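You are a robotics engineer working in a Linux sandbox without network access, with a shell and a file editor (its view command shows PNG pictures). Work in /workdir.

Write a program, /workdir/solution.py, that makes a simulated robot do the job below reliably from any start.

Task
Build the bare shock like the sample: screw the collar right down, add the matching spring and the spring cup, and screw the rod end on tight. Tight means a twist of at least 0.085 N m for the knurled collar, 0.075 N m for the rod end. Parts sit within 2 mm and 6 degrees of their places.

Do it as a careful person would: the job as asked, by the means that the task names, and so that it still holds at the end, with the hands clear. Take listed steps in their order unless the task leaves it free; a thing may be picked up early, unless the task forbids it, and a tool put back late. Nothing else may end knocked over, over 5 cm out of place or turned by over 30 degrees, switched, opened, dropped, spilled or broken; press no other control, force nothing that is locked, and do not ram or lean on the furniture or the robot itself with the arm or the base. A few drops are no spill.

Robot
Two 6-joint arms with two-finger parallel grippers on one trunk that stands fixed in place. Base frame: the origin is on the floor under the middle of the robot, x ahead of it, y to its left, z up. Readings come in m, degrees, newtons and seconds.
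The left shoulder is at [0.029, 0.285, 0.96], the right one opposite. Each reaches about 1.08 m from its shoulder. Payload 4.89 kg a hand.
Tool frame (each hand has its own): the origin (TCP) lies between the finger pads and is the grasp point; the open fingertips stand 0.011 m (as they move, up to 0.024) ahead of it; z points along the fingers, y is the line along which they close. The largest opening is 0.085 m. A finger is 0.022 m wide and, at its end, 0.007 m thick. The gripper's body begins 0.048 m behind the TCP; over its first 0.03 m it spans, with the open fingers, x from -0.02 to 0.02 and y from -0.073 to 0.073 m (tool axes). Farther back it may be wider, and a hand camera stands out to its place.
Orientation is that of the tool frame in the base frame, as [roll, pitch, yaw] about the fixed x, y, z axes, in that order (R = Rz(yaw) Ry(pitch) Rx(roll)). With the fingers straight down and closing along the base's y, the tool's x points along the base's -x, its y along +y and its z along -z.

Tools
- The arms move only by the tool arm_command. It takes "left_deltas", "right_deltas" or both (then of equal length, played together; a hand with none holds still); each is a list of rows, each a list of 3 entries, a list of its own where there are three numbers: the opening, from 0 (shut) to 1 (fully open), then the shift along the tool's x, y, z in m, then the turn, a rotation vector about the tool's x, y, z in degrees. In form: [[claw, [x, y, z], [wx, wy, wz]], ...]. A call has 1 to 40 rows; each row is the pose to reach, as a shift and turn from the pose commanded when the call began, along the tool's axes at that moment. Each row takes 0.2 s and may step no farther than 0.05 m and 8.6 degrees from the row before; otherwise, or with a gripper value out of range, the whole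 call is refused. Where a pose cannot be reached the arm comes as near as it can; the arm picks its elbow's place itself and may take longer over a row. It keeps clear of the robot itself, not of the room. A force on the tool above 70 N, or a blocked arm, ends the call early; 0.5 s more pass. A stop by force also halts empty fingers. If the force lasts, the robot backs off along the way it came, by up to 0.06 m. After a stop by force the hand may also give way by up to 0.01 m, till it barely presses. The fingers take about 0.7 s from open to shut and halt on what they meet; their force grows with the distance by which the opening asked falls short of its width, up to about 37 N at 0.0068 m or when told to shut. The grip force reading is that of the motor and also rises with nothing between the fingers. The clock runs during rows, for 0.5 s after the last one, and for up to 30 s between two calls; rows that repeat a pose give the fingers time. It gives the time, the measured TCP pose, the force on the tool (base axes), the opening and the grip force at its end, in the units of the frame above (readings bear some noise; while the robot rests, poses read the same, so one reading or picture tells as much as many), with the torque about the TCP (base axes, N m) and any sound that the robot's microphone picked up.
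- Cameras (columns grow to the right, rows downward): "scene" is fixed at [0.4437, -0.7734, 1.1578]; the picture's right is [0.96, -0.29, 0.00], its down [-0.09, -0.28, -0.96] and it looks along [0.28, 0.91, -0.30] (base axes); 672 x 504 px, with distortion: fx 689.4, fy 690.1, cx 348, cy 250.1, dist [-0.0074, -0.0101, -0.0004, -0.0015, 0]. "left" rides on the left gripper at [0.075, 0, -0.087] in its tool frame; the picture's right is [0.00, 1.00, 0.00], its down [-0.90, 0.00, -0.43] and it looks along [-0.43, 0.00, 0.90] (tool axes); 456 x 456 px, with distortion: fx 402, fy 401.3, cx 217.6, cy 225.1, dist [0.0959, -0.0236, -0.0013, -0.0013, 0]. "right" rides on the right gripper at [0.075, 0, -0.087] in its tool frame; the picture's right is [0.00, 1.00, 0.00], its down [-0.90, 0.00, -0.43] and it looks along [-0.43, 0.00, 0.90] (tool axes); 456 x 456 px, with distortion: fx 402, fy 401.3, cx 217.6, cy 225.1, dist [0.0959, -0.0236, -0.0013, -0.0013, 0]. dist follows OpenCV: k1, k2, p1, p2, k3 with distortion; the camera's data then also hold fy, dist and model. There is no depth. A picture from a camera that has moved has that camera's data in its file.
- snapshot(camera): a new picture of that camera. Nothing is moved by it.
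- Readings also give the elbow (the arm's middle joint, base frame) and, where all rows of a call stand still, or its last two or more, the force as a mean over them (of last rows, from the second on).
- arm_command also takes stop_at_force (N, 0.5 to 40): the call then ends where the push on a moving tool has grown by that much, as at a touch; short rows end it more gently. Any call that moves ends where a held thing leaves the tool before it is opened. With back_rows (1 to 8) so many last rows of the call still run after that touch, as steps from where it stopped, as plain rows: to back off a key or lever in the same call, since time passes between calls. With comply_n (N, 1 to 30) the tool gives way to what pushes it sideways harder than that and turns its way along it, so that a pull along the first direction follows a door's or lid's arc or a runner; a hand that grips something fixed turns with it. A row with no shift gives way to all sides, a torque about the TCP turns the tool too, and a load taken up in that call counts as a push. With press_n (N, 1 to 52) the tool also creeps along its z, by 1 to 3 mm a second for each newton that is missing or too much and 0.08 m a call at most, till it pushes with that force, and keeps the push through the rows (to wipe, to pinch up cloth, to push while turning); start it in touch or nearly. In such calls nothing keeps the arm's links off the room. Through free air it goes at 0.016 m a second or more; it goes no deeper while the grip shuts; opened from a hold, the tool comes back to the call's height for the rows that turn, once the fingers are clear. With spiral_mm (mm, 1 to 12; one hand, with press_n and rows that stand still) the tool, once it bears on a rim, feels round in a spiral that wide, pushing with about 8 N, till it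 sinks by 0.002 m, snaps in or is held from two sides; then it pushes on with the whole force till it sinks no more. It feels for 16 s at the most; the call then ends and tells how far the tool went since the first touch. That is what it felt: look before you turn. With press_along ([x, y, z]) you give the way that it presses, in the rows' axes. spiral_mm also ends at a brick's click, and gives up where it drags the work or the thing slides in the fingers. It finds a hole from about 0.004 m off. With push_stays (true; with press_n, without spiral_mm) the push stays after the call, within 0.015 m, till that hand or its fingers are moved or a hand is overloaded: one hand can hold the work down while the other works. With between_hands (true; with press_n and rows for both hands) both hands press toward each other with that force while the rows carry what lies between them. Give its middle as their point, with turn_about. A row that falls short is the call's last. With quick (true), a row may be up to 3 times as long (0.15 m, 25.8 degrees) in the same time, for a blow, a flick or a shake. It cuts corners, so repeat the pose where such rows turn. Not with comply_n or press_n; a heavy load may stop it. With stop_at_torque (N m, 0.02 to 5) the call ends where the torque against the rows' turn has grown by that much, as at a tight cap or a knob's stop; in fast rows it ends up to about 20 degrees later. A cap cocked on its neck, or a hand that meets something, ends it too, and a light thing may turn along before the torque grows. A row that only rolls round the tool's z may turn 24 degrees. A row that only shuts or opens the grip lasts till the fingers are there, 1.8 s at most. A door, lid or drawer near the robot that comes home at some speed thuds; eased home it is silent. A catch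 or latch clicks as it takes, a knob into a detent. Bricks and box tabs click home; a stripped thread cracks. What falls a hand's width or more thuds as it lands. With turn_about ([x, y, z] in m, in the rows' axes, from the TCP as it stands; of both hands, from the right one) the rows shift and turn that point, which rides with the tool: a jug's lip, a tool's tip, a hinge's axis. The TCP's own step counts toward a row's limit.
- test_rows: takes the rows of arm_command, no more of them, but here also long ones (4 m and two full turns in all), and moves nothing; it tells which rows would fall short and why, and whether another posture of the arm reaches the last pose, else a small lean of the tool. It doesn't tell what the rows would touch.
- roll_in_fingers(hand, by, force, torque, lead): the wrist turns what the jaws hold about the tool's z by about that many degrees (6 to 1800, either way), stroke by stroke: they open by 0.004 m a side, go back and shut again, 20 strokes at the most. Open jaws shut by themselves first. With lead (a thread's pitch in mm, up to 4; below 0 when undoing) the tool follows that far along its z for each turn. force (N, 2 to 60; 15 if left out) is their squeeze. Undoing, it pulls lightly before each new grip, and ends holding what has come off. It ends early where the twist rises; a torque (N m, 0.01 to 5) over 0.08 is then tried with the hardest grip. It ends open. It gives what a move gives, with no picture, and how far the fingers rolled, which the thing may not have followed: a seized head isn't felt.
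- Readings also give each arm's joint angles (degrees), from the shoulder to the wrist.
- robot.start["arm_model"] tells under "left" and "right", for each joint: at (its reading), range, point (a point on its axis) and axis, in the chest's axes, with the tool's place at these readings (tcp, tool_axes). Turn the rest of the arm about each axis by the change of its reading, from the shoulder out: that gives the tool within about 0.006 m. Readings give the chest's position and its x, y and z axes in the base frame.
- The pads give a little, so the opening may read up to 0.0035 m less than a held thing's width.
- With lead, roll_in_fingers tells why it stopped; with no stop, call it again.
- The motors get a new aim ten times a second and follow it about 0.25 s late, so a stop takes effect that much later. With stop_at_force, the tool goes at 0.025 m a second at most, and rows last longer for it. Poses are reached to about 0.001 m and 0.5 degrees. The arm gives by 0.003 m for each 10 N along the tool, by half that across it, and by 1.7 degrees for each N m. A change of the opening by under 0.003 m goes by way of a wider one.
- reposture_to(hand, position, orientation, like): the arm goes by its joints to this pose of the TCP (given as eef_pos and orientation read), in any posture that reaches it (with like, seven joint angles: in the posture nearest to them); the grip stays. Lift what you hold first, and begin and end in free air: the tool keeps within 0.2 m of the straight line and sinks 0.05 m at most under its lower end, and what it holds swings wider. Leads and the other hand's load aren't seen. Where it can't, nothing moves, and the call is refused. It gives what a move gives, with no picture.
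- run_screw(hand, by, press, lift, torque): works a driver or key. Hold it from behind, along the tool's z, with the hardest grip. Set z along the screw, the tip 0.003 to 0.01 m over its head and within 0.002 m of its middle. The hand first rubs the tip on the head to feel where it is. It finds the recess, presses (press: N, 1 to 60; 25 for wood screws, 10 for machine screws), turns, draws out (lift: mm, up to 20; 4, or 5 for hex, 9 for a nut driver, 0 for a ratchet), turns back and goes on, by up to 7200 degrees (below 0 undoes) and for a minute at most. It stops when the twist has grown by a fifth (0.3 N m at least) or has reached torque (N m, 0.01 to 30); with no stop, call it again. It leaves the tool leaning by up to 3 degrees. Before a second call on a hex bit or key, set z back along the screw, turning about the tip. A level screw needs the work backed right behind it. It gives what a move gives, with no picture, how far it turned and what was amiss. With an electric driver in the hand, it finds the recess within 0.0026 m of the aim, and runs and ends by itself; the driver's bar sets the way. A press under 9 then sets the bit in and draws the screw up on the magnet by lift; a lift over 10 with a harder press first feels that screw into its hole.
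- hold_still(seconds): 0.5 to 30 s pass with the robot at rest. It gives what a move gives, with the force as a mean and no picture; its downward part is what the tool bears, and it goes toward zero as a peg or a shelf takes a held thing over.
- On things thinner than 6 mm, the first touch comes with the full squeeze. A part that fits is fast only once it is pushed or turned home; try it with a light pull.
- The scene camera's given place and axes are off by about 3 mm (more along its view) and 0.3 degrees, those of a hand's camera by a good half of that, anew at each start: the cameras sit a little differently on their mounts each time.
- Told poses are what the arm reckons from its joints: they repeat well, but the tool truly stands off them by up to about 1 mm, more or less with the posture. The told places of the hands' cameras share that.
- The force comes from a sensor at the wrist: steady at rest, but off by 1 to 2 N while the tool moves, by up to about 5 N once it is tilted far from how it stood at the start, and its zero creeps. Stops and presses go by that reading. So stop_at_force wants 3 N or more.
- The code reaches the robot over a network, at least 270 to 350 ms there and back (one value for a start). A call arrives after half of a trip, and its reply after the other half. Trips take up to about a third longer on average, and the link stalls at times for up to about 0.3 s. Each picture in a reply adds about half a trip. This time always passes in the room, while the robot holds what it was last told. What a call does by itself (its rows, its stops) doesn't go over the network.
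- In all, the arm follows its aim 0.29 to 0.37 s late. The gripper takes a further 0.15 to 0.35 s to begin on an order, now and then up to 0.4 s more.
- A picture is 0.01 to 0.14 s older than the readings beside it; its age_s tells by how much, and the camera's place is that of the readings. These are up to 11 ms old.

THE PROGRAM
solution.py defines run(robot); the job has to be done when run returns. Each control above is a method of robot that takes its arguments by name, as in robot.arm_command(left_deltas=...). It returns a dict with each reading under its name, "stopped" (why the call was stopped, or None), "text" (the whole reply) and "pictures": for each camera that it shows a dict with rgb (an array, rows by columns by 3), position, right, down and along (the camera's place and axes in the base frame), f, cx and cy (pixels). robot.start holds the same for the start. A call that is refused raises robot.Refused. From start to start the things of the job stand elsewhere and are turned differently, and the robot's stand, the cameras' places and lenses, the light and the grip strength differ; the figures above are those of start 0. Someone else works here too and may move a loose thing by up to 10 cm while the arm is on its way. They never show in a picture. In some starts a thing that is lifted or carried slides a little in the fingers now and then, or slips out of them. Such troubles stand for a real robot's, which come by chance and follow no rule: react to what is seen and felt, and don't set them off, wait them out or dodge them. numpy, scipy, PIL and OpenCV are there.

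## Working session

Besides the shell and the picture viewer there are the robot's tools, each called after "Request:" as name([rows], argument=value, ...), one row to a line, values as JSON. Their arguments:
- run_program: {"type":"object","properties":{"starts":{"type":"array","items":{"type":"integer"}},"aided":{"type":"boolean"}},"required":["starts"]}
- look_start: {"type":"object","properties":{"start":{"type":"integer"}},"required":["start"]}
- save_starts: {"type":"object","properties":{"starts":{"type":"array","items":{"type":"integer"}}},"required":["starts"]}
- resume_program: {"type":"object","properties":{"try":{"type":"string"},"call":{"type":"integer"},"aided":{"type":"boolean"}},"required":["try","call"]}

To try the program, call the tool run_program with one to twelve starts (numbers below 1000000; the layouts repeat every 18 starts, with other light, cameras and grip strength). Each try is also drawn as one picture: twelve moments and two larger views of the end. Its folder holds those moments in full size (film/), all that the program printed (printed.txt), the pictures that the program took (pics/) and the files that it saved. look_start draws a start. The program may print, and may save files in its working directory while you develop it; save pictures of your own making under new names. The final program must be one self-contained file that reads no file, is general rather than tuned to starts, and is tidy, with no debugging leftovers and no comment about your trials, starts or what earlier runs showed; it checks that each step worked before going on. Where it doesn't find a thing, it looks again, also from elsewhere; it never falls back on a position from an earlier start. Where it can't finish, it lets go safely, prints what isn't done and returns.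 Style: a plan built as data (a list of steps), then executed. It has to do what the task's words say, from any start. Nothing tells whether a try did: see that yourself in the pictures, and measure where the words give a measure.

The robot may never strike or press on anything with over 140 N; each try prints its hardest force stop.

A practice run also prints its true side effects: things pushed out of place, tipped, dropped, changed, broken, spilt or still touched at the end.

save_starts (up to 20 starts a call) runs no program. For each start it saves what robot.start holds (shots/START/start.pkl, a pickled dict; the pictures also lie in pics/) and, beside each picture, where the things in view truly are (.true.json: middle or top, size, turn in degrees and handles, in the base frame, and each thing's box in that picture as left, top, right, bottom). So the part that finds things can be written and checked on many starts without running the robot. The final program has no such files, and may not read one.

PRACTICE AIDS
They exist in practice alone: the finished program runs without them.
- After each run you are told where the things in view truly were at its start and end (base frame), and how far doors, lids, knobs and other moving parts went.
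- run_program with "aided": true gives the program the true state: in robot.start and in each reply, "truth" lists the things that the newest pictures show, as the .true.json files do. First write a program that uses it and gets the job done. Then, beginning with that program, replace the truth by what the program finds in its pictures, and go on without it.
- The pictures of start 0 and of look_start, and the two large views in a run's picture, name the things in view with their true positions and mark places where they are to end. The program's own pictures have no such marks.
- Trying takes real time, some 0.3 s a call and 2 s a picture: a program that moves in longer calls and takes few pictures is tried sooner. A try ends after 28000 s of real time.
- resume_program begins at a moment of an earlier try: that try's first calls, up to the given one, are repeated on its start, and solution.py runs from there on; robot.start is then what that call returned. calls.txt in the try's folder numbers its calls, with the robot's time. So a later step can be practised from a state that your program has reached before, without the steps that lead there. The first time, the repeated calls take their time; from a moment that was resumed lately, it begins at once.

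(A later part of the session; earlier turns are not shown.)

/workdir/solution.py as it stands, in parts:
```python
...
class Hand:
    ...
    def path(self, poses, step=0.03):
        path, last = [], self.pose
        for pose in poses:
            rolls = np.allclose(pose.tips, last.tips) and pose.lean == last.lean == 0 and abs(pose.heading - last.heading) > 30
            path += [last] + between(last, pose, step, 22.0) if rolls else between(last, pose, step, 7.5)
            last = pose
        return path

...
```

View /workdir/runs/030_start126/film.png

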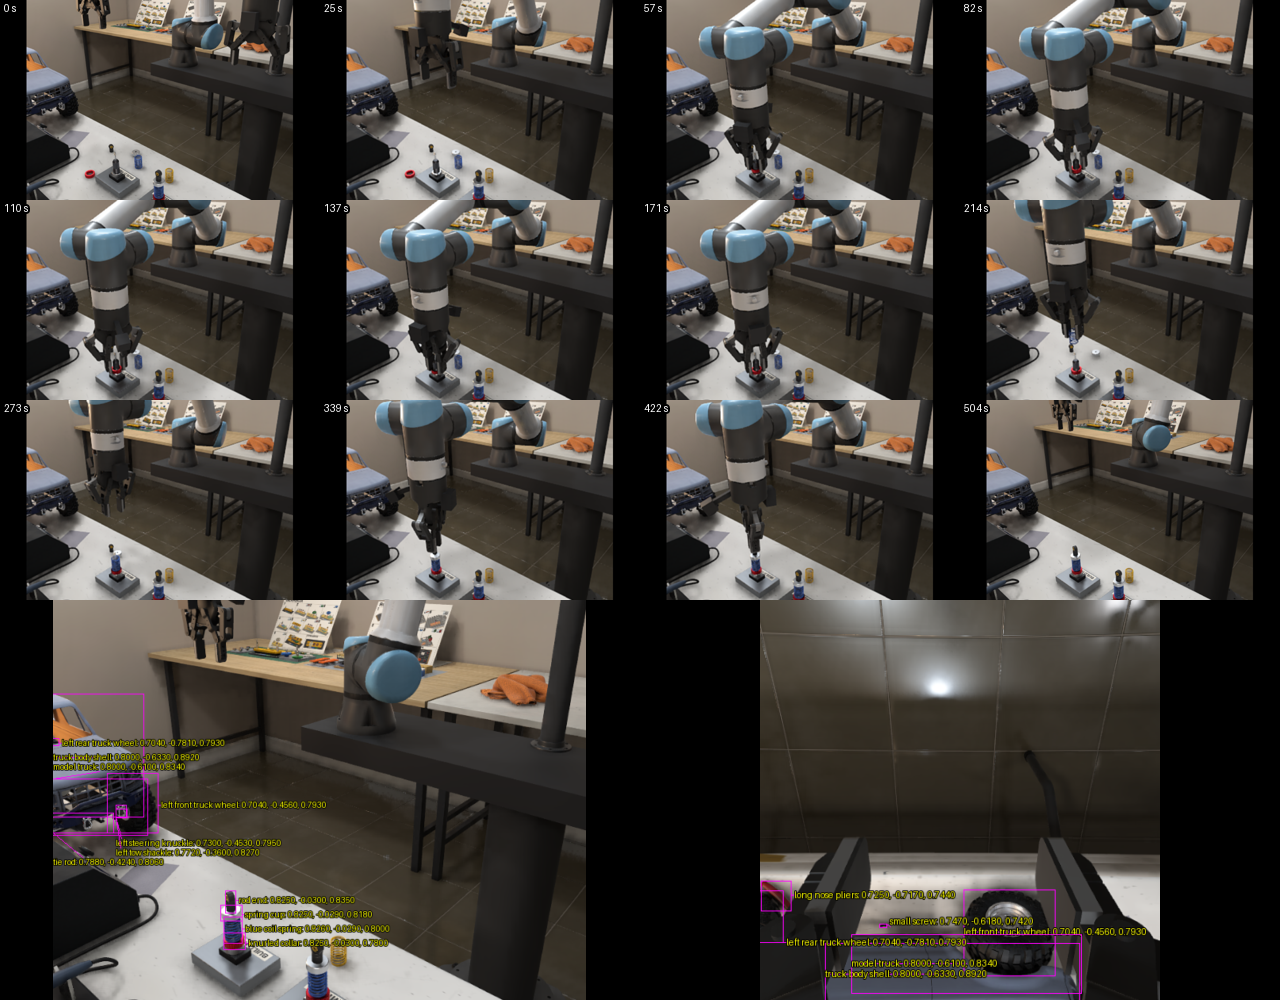

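View /workdir/runs/030_start132/film.png

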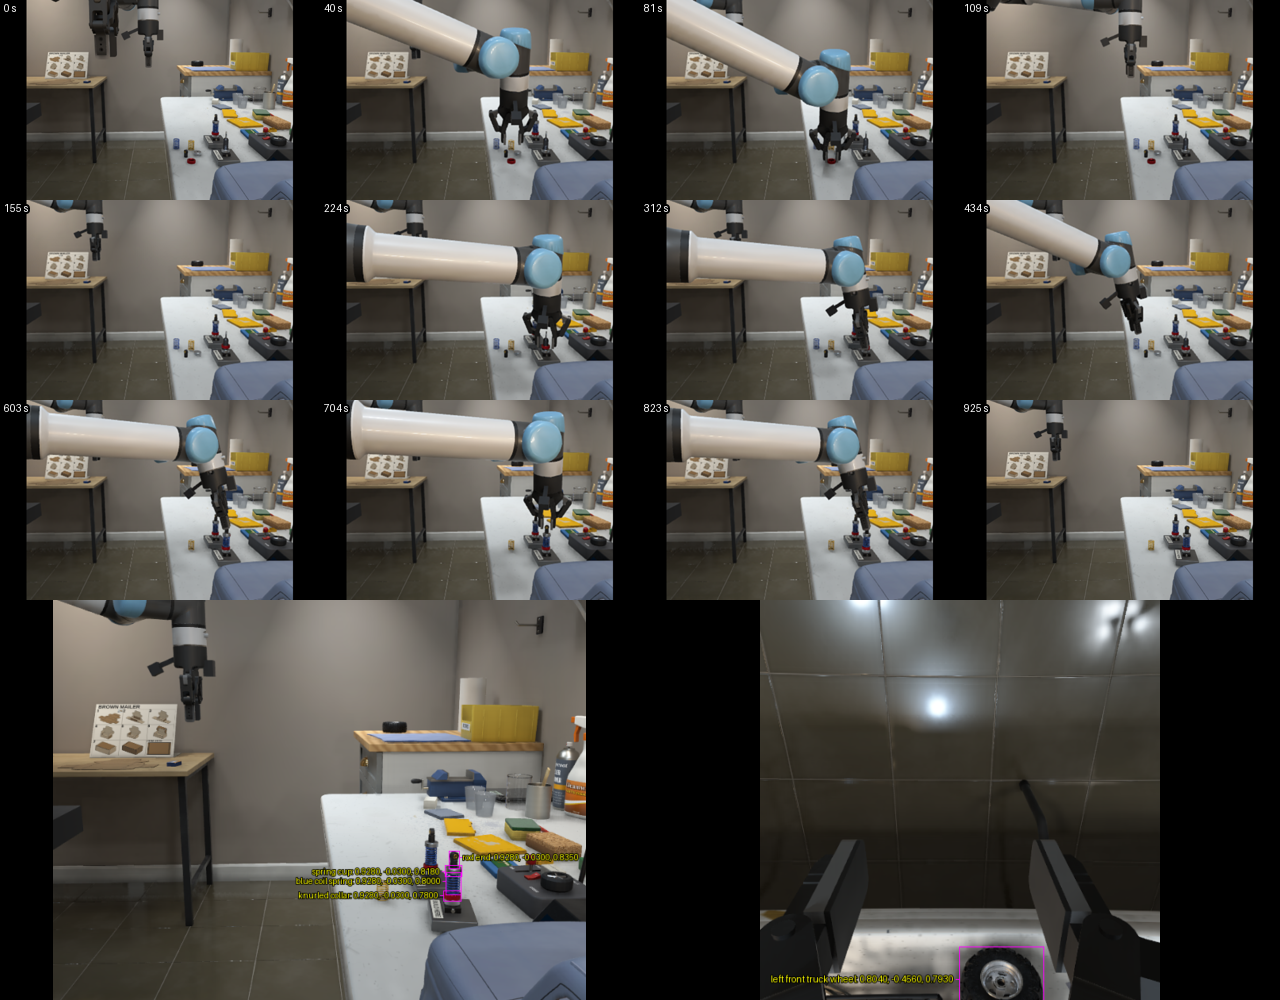

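```bash
cd /workdir; for s in 126 132; do echo == $s; ls runs/030_start$s/pics/*.png | xargs -n1 basename | tr '\n' ' '; echo; grep -n snapshot runs/030_start$s/calls.txt | cut -d: -f2 | awk '{printf "%s@%s ",$1,$2}'; echo; done; sed -n 1,75p runs/030_start132/calls.txt | tr '\n' ';'
```

```text
== 126
000_left.png 000_right.png 000_scene.png 002_left.png 005_right.png 009_left.png 015_right.png 017_right.png 021_right.png 028_right.png 036_right.png 038_right.png 123_right.png 127_right.png 133_right.png 141_right.png 144_right.png 154_left.png 158_right.png 162_right.png 168_right.png 174_right.png 178_right.png 183_right.png 190_right.png 192_right.png 283_right.png 
2@3.3 4@6.8 7@13.1 11@25.3 13@30.0 16@38.6 21@49.7 27@63.1 29@66.2 97@196.6 100@203.8 105@214.7 112@229.1 115@236.2 123@255.2 127@267.5 130@277.7 135@288.9 141@300.6 144@308.3 149@319.3 155@329.2 157@331.9 240@498.8 
== 132
000_left.png 000_right.png 000_scene.png 002_left.png 005_right.png 009_left.png 015_right.png 018_right.png 022_right.png 029_right.png 049_right.png 052_right.png 054_right.png 060_left.png 062_left.png 067_left.png 073_left.png 081_left.png 086_right.png 231_right.png 234_right.png 240_right.png 249_right.png 252_right.png 257_right.png 264_right.png 267_right.png 273_right.png 279_right.png 281_right.png 480_right.png 
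2@3.4 4@7.2 7@13.9 11@26.6 13@31.8 16@40.3 21@51.8 36@90.4 38@93.3 40@97.2 44@109.0 46@114.6 49@123.0 54@135.0 60@148.8 64@161.6 192@424.5 195@432.0 200@443.7 208@459.7 211@466.9 216@477.7 222@490.4 225@500.1 230@511.8 236@522.0 238@524.9 426@919.4 
1 3.0 s arm_command;2 3.4 s snapshot;3 6.8 s arm_command;4 7.2 s snapshot;5 11.5 s arm_command;6 13.5 s arm_command;7 13.9 s snapshot;8 20.1 s arm_command;9 23.9 s arm_command;10 26.2 s arm_command;11 26.6 s snapshot;12 31.4 s arm_command;13 31.8 s snapshot;14 35.8 s arm_command;15 39.9 s arm_command;16 40.3 s snapshot;17 42.2 s arm_command;18 45.6 s arm_command;19 47.4 s arm_command;20 51.3 s arm_command;21 51.8 s snapshot;22 54.3 s arm_command;23 55.9 s arm_command;24 57.4 s arm_command;25 62.2 s arm_command;26 66.9 s arm_command;27 68.6 s arm_command;28 70.0 s arm_command;29 72.0 s arm_command;30 75.0 s arm_command;31 81.5 s arm_command;32 82.8 s arm_command;33 84.5 s arm_command;34 87.0 s arm_command;35 89.9 s arm_command;36 90.4 s snapshot;37 92.9 s arm_command;38 93.3 s snapshot;39 96.8 s arm_command;40 97.2 s snapshot;41 103.1 s arm_command;42 106.7 s arm_command;43 108.7 s arm_command;44 109.0 s snapshot;45 114.2 s arm_command;46 114.6 s snapshot;47 118.5 s arm_command;48 122.7 s arm_command;49 123.0 s snapshot;50 125.2 s arm_command;51 128.5 s arm_command;52 130.3 s arm_command;53 134.5 s arm_command;54 135.0 s snapshot;55 137.6 s arm_command;56 142.7 s arm_command;57 144.4 s arm_command;58 146.8 s arm_command;59 148.4 s arm_command;60 148.8 s snapshot;61 154.6 s arm_command;62 159.1 s arm_command;63 161.2 s arm_command;64 161.6 s snapshot;65 164.2 s arm_command;66 169.1 s arm_command;67 170.4 s arm_command;68 172.2 s arm_command;69 173.5 s arm_command;70 177.1 s arm_command;71 178.4 s arm_command;72 180.0 s arm_command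;73 183.6 s arm_command;74 185.4 s arm_command;75 186.8 s arm_command;
```

```bash
cd /workdir; python3 -c "
from PIL import Image, ImageDraw
def sheet(run, names, out):
    W=Image.new('RGB',(456*3,456*2))
    for i,n in enumerate(names):
        im=Image.open(f'runs/{run}/pics/{n}.png').convert('RGB'); ImageDraw.Draw(im).text((4,4),n,fill=(255,255,0))
        W.paste(im,((i%3)*456,(i//3)*456))
    W.save(out)
sheet('030_start126',['141_right','144_right','154_left','158_right','162_right','168_right'],'/tmp/s126.png')
sheet('030_start132',['022_right','029_right','049_right','052_right','073_left','081_left'],'/tmp/s132.png')
"; sed -n 112,131p runs/030_start126/calls.txt | tr '\n' ';'; echo; grep -n "not between the fingers\|does not go on" solution.py
```

```text
112 229.1 s snapshot;113 231.7 s arm_command;114 235.9 s arm_command;115 236.2 s snapshot;116 237.9 s arm_command;117 241.2 s arm_command;118 242.7 s arm_command;119 245.2 s arm_command;120 249.5 s arm_command;121 253.0 s arm_command;122 254.9 s arm_command;123 255.2 s snapshot;124 261.3 s arm_command;125 265.1 s arm_command;126 267.2 s arm_command;127 267.5 s snapshot;128 273.3 s arm_command;129 277.4 s arm_command;130 277.7 s snapshot;131 279.4 s arm_command;
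1079:            raise Trouble(f"the {part.name} is not between the fingers")
1151:                raise Trouble(f"the {part.name} does not go on")
```

View /tmp/s126.png

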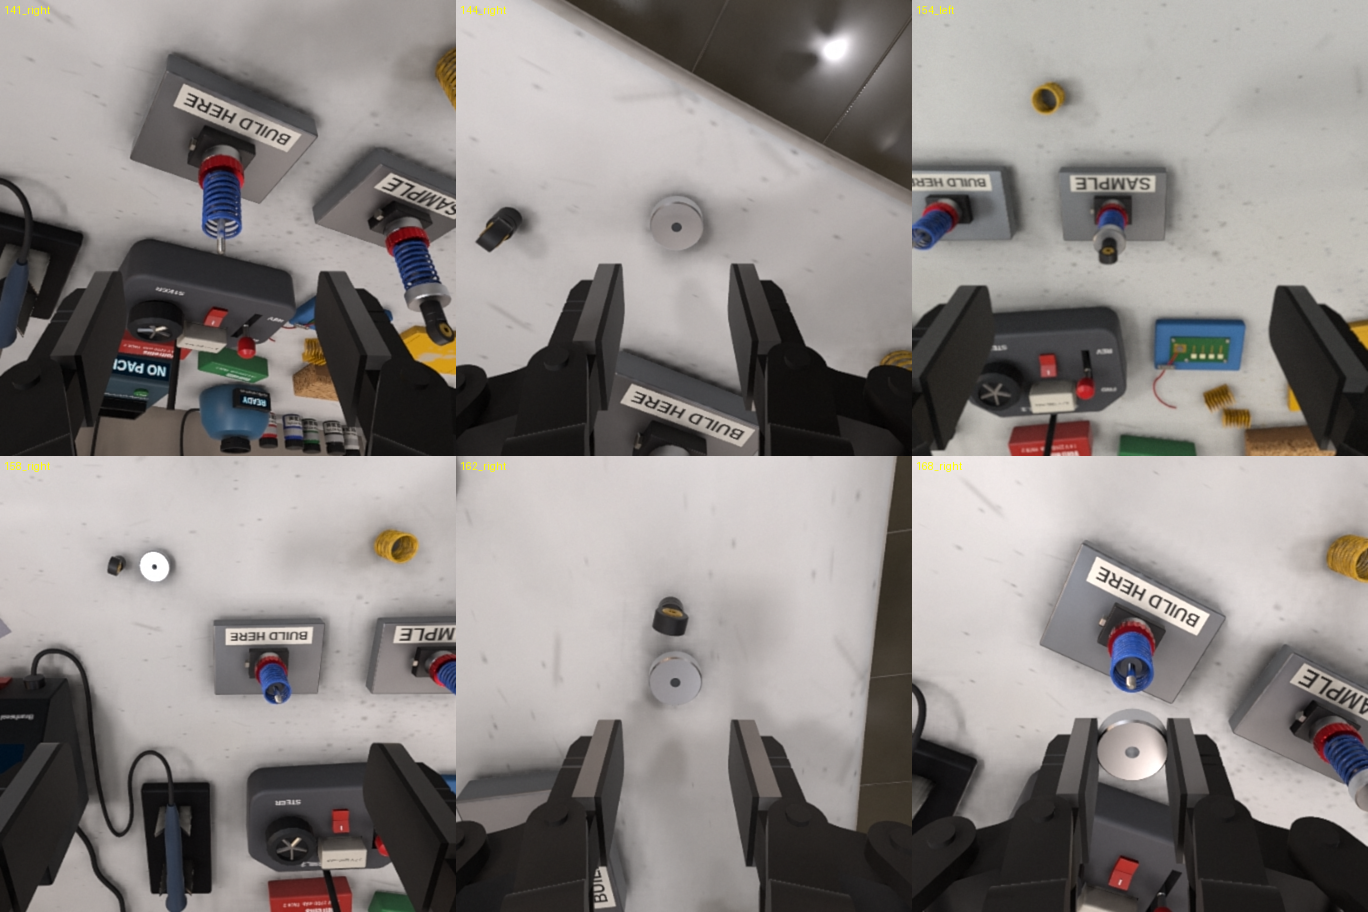

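View /tmp/s132.png

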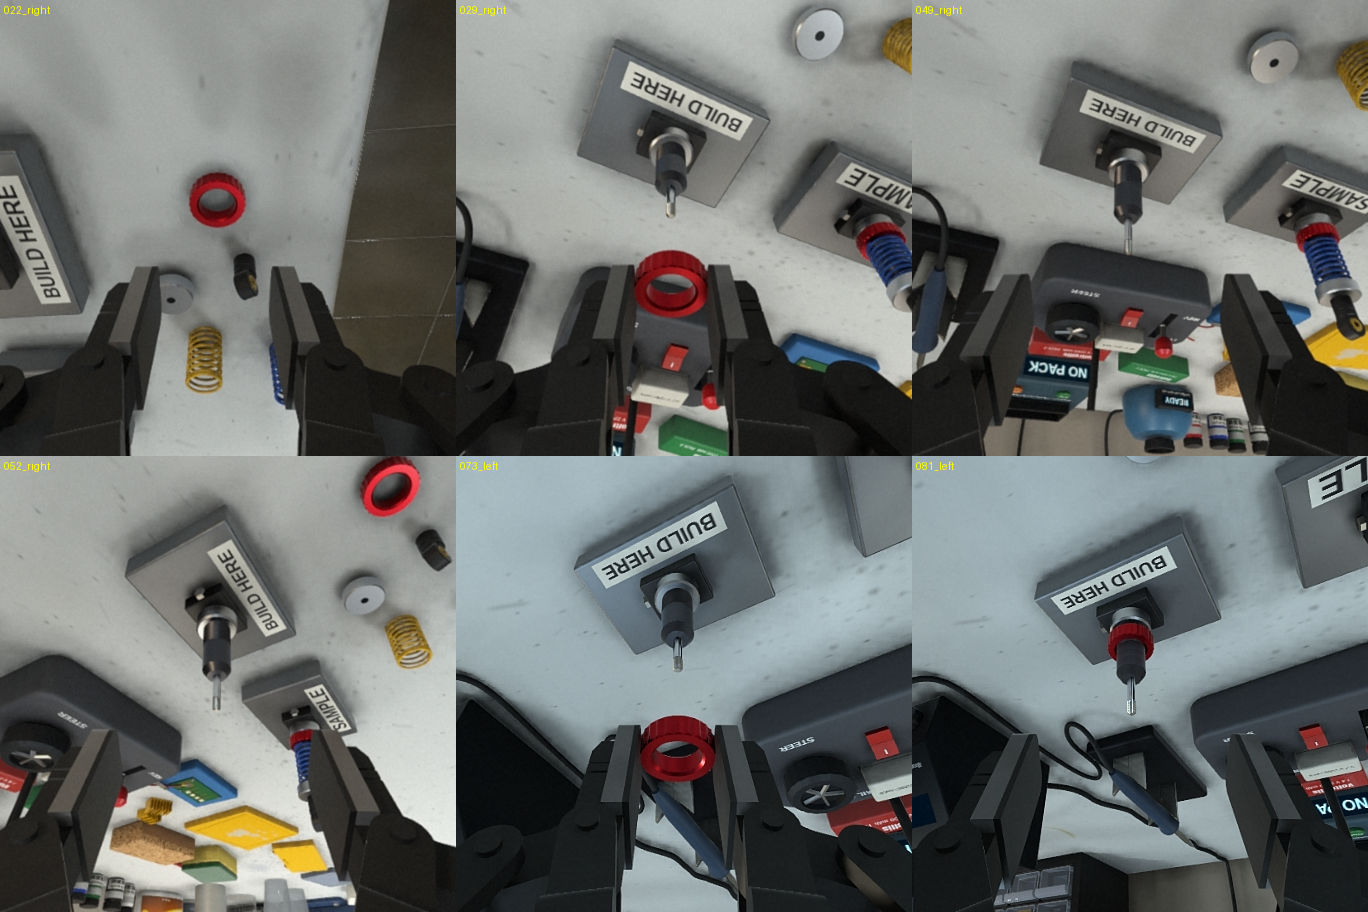

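```bash
cd /workdir; python3 -c "
from PIL import Image, ImageDraw
import glob,os
runs=sorted(glob.glob('runs/029_start*')+glob.glob('runs/030_start*'))
W=Image.new('RGB',(300*5,300*4))
for i,r in enumerate(runs):
    p=sorted(glob.glob(r+'/pics/*.png'))[-1]
    im=Image.open(p).convert('RGB').crop((110,20,456,366)).resize((300,300),Image.LANCZOS)
    ImageDraw.Draw(im).text((4,4),os.path.basename(r),fill=(255,0,0))
    W.paste(im,((i%5)*300,(i//5)*300))
W.save('/tmp/ends.png')
"; grep -h "tight" runs/029_start*/printed.txt runs/030_start*/printed.txt | awk '{k=($2=="collar")?"collar":"rodend"; for(i=1;i<=NF;i++) if($i=="tight:") v=$(i+1); if(!(k in lo)||v<lo[k])lo[k]=v; if(v>hi[k])hi[k]=v; n[k]++} END{for(k in n) print k,n[k],lo[k],hi[k]}'; grep -v "tight\|is built" runs/029_start*/printed.txt runs/030_start*/printed.txt; md5sum solution.py runs/030_start133/solution.py; grep -n "open(\|truth\|pickle\|imwrite\|np.load\|\.save" solution.py; sed -n 1062,1085p solution.py; sed -n 1138,1153p solution.py; tail -50 solution.py
```

```text
rodend 20 0.132 0.209
collar 20 0.128 0.308
runs/030_start126/printed.txt:put the spring cup on: the spring cup is not between the fingers
runs/030_start132/printed.txt:put the collar on: the collar does not go on
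9cb84353f5eccd5b58212388563b6910  solution.py
9cb84353f5eccd5b58212388563b6910  runs/030_start133/solution.py
        for spot in spots:
            obstacles = self.bench.obstacles(spot)
            room = np.hypot(*(obstacles - spot)[:, :2].T).min(initial=0.05)
            for swing in range(-160, 161, 10):
                pose = Pose(spot + UP * above, hand.outward(spot) + swing, lean)
                if abs(wrap(pose.heading + turn)) >= 140 and self.suits(hand, pose):
                    options.append((self.merit(pose, hand.width + 0.011, obstacles) + 500 * room, pose))
        if not options:
            raise Trouble(f"there is no place to set the {part.name} down")
        return max(options, key=lambda option: option[0])[1]

    def held_foot(self):
        return self.hand.tips + turned(UP, self.hand.pose.heading) @ self.hold.foot

    def check_grip(self, part, by_width=True):
        if not self.hand.grips_something or by_width and not -0.002 < self.hand.width - part.width < 0.0045:
            self.hold = None
            raise Trouble(f"the {part.name} is not between the fingers")

    def set_down(self, pose):
        hand = self.hand
        self.travel(hand, pose.at(self.height(CARRY)))
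        hand.feel(pose.shifted(-UP * 0.003), 4)
        self.check_grip(self.hold.part, by_width=False)

        def push_home():
            hand.feel(with_foot_at(part.seat - 0.004), 8, step=0.002)
            self.check_grip(part)
            return self.held_foot()[2] < self.height(part.seat + 0.0015)

        for _ in range(3):
            hand.move(with_foot_at(part.entry + 0.012), with_foot_at(part.entry + 0.006), step=0.012)
            if np.hypot(*(self.held_foot() - axis)[:2]) < 0.0004:
                break
        if not push_home():
            hand.play([(hand.opening, hand.pose)] * 4, press_n=5, spiral_mm=3, press_along=(hand.axes.T @ -UP).tolist())
            if not push_home():
                raise Trouble(f"the {part.name} does not go on")
        self.hold, self.last_heading = None, hand.pose.heading
        hand.release()
            hand.move(start, free=False)
        return free

    def let_go(self):
        """Put back whatever is held, or leave it where it is fast, and raise the hand."""
        hand = self.hand
        if hand is None:
            return
        hand.take_measured()
        with suppress(Trouble):
            if self.hold and hand.grips_something and self.comes_free():
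                self.set_down(self.hold.origin)
        self.hold = None
        hand.release()
        self.rise()


Step = namedtuple("Step", "what action arguments")

PLAN = [
    Step("set up the cameras", Builder.calibrate_cameras, ()),
    Step("find the stand, the sample and the parts", Builder.survey, ()),
    Step("put the collar on", Builder.put_on, (COLLAR,)),
    Step("screw the collar right down", Builder.screw, (COLLAR,)),
    Step("put the matching spring on", Builder.put_on, (SPRING,)),
    Step("put the spring cup on", Builder.put_on, (CUP,)),
    Step("put the rod end on", Builder.put_on, (ROD_END,)),
    Step("screw the rod end tight", Builder.screw, (ROD_END,)),
]
TRIES = 8


def carry_out(builder, step):
    for _ in range(TRIES):
        try:
            step.action(builder, *step.arguments)
            return True
        except (Trouble, ValueError, builder.robot.Refused) as trouble:
            print(f"{step.what}: {trouble}")
            with suppress(Trouble, builder.robot.Refused):
                builder.let_go()
    return False


def run(robot):
    builder = Builder(robot)
    done = len(list(takewhile(lambda step: carry_out(builder, step), PLAN)))
    with suppress(Trouble, robot.Refused):
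        builder.park()
    print("Not done: " + "; ".join(step.what for step in PLAN[done:]) if done < len(PLAN) else "The shock is built.")
```

View /tmp/ends.png

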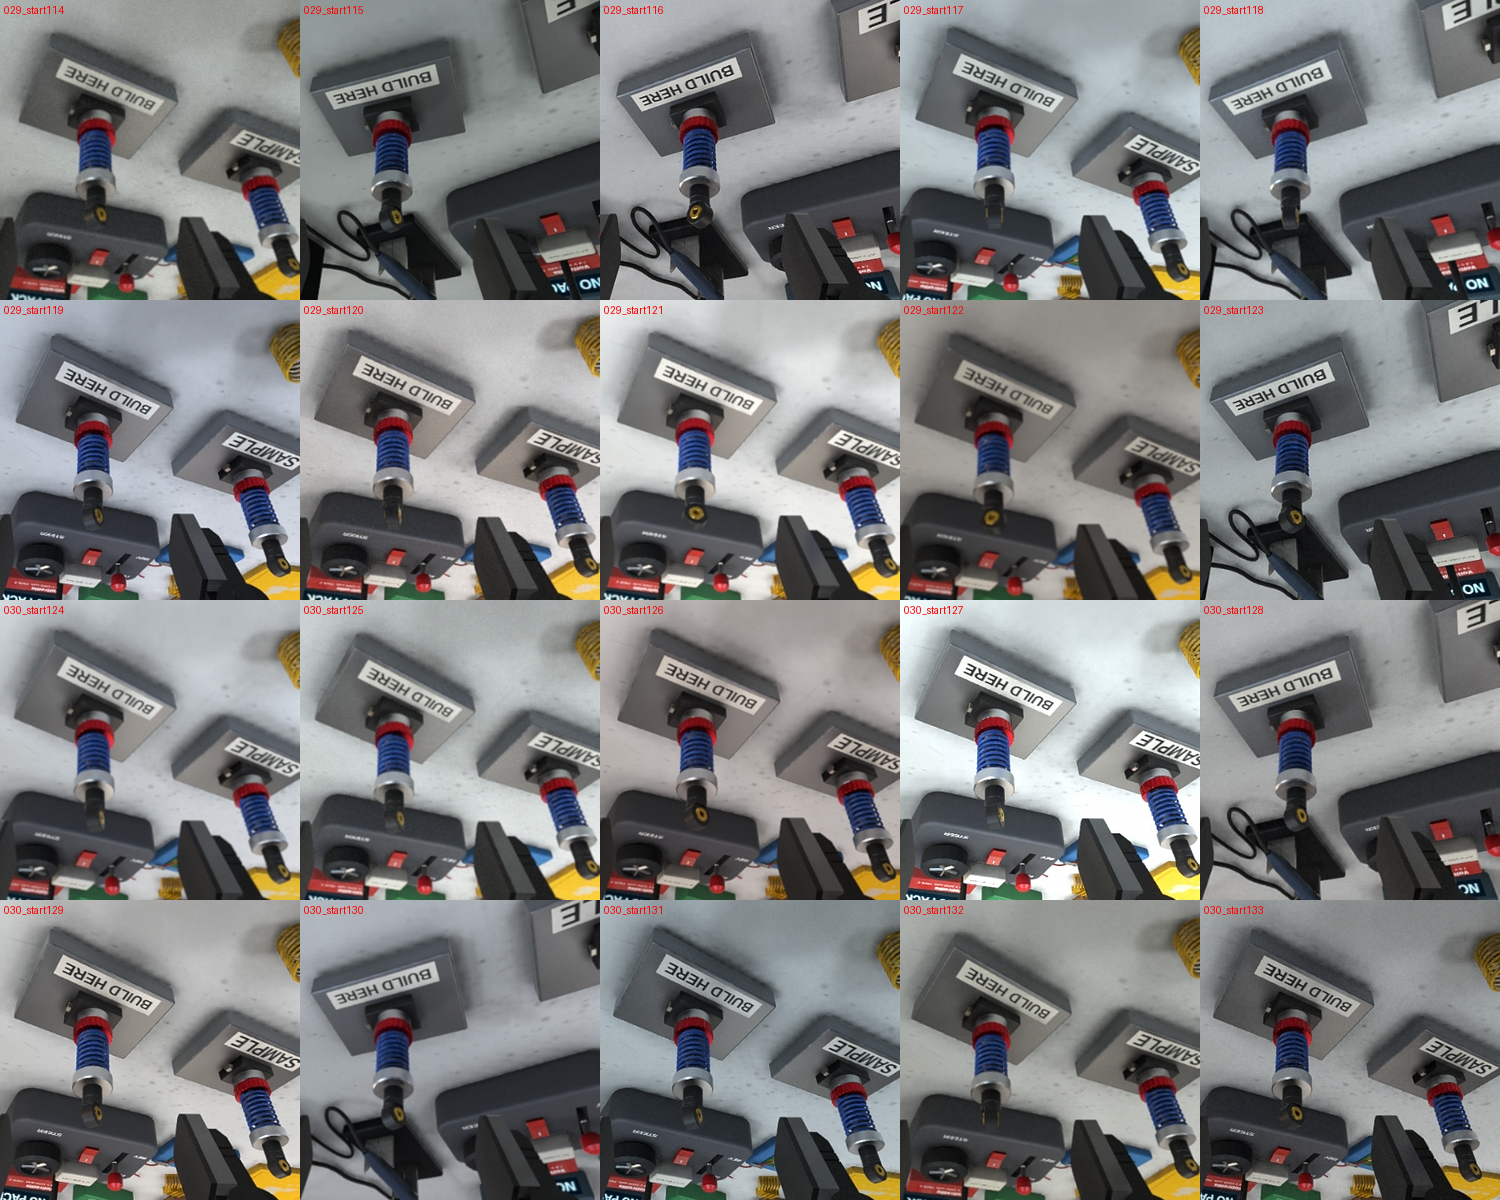

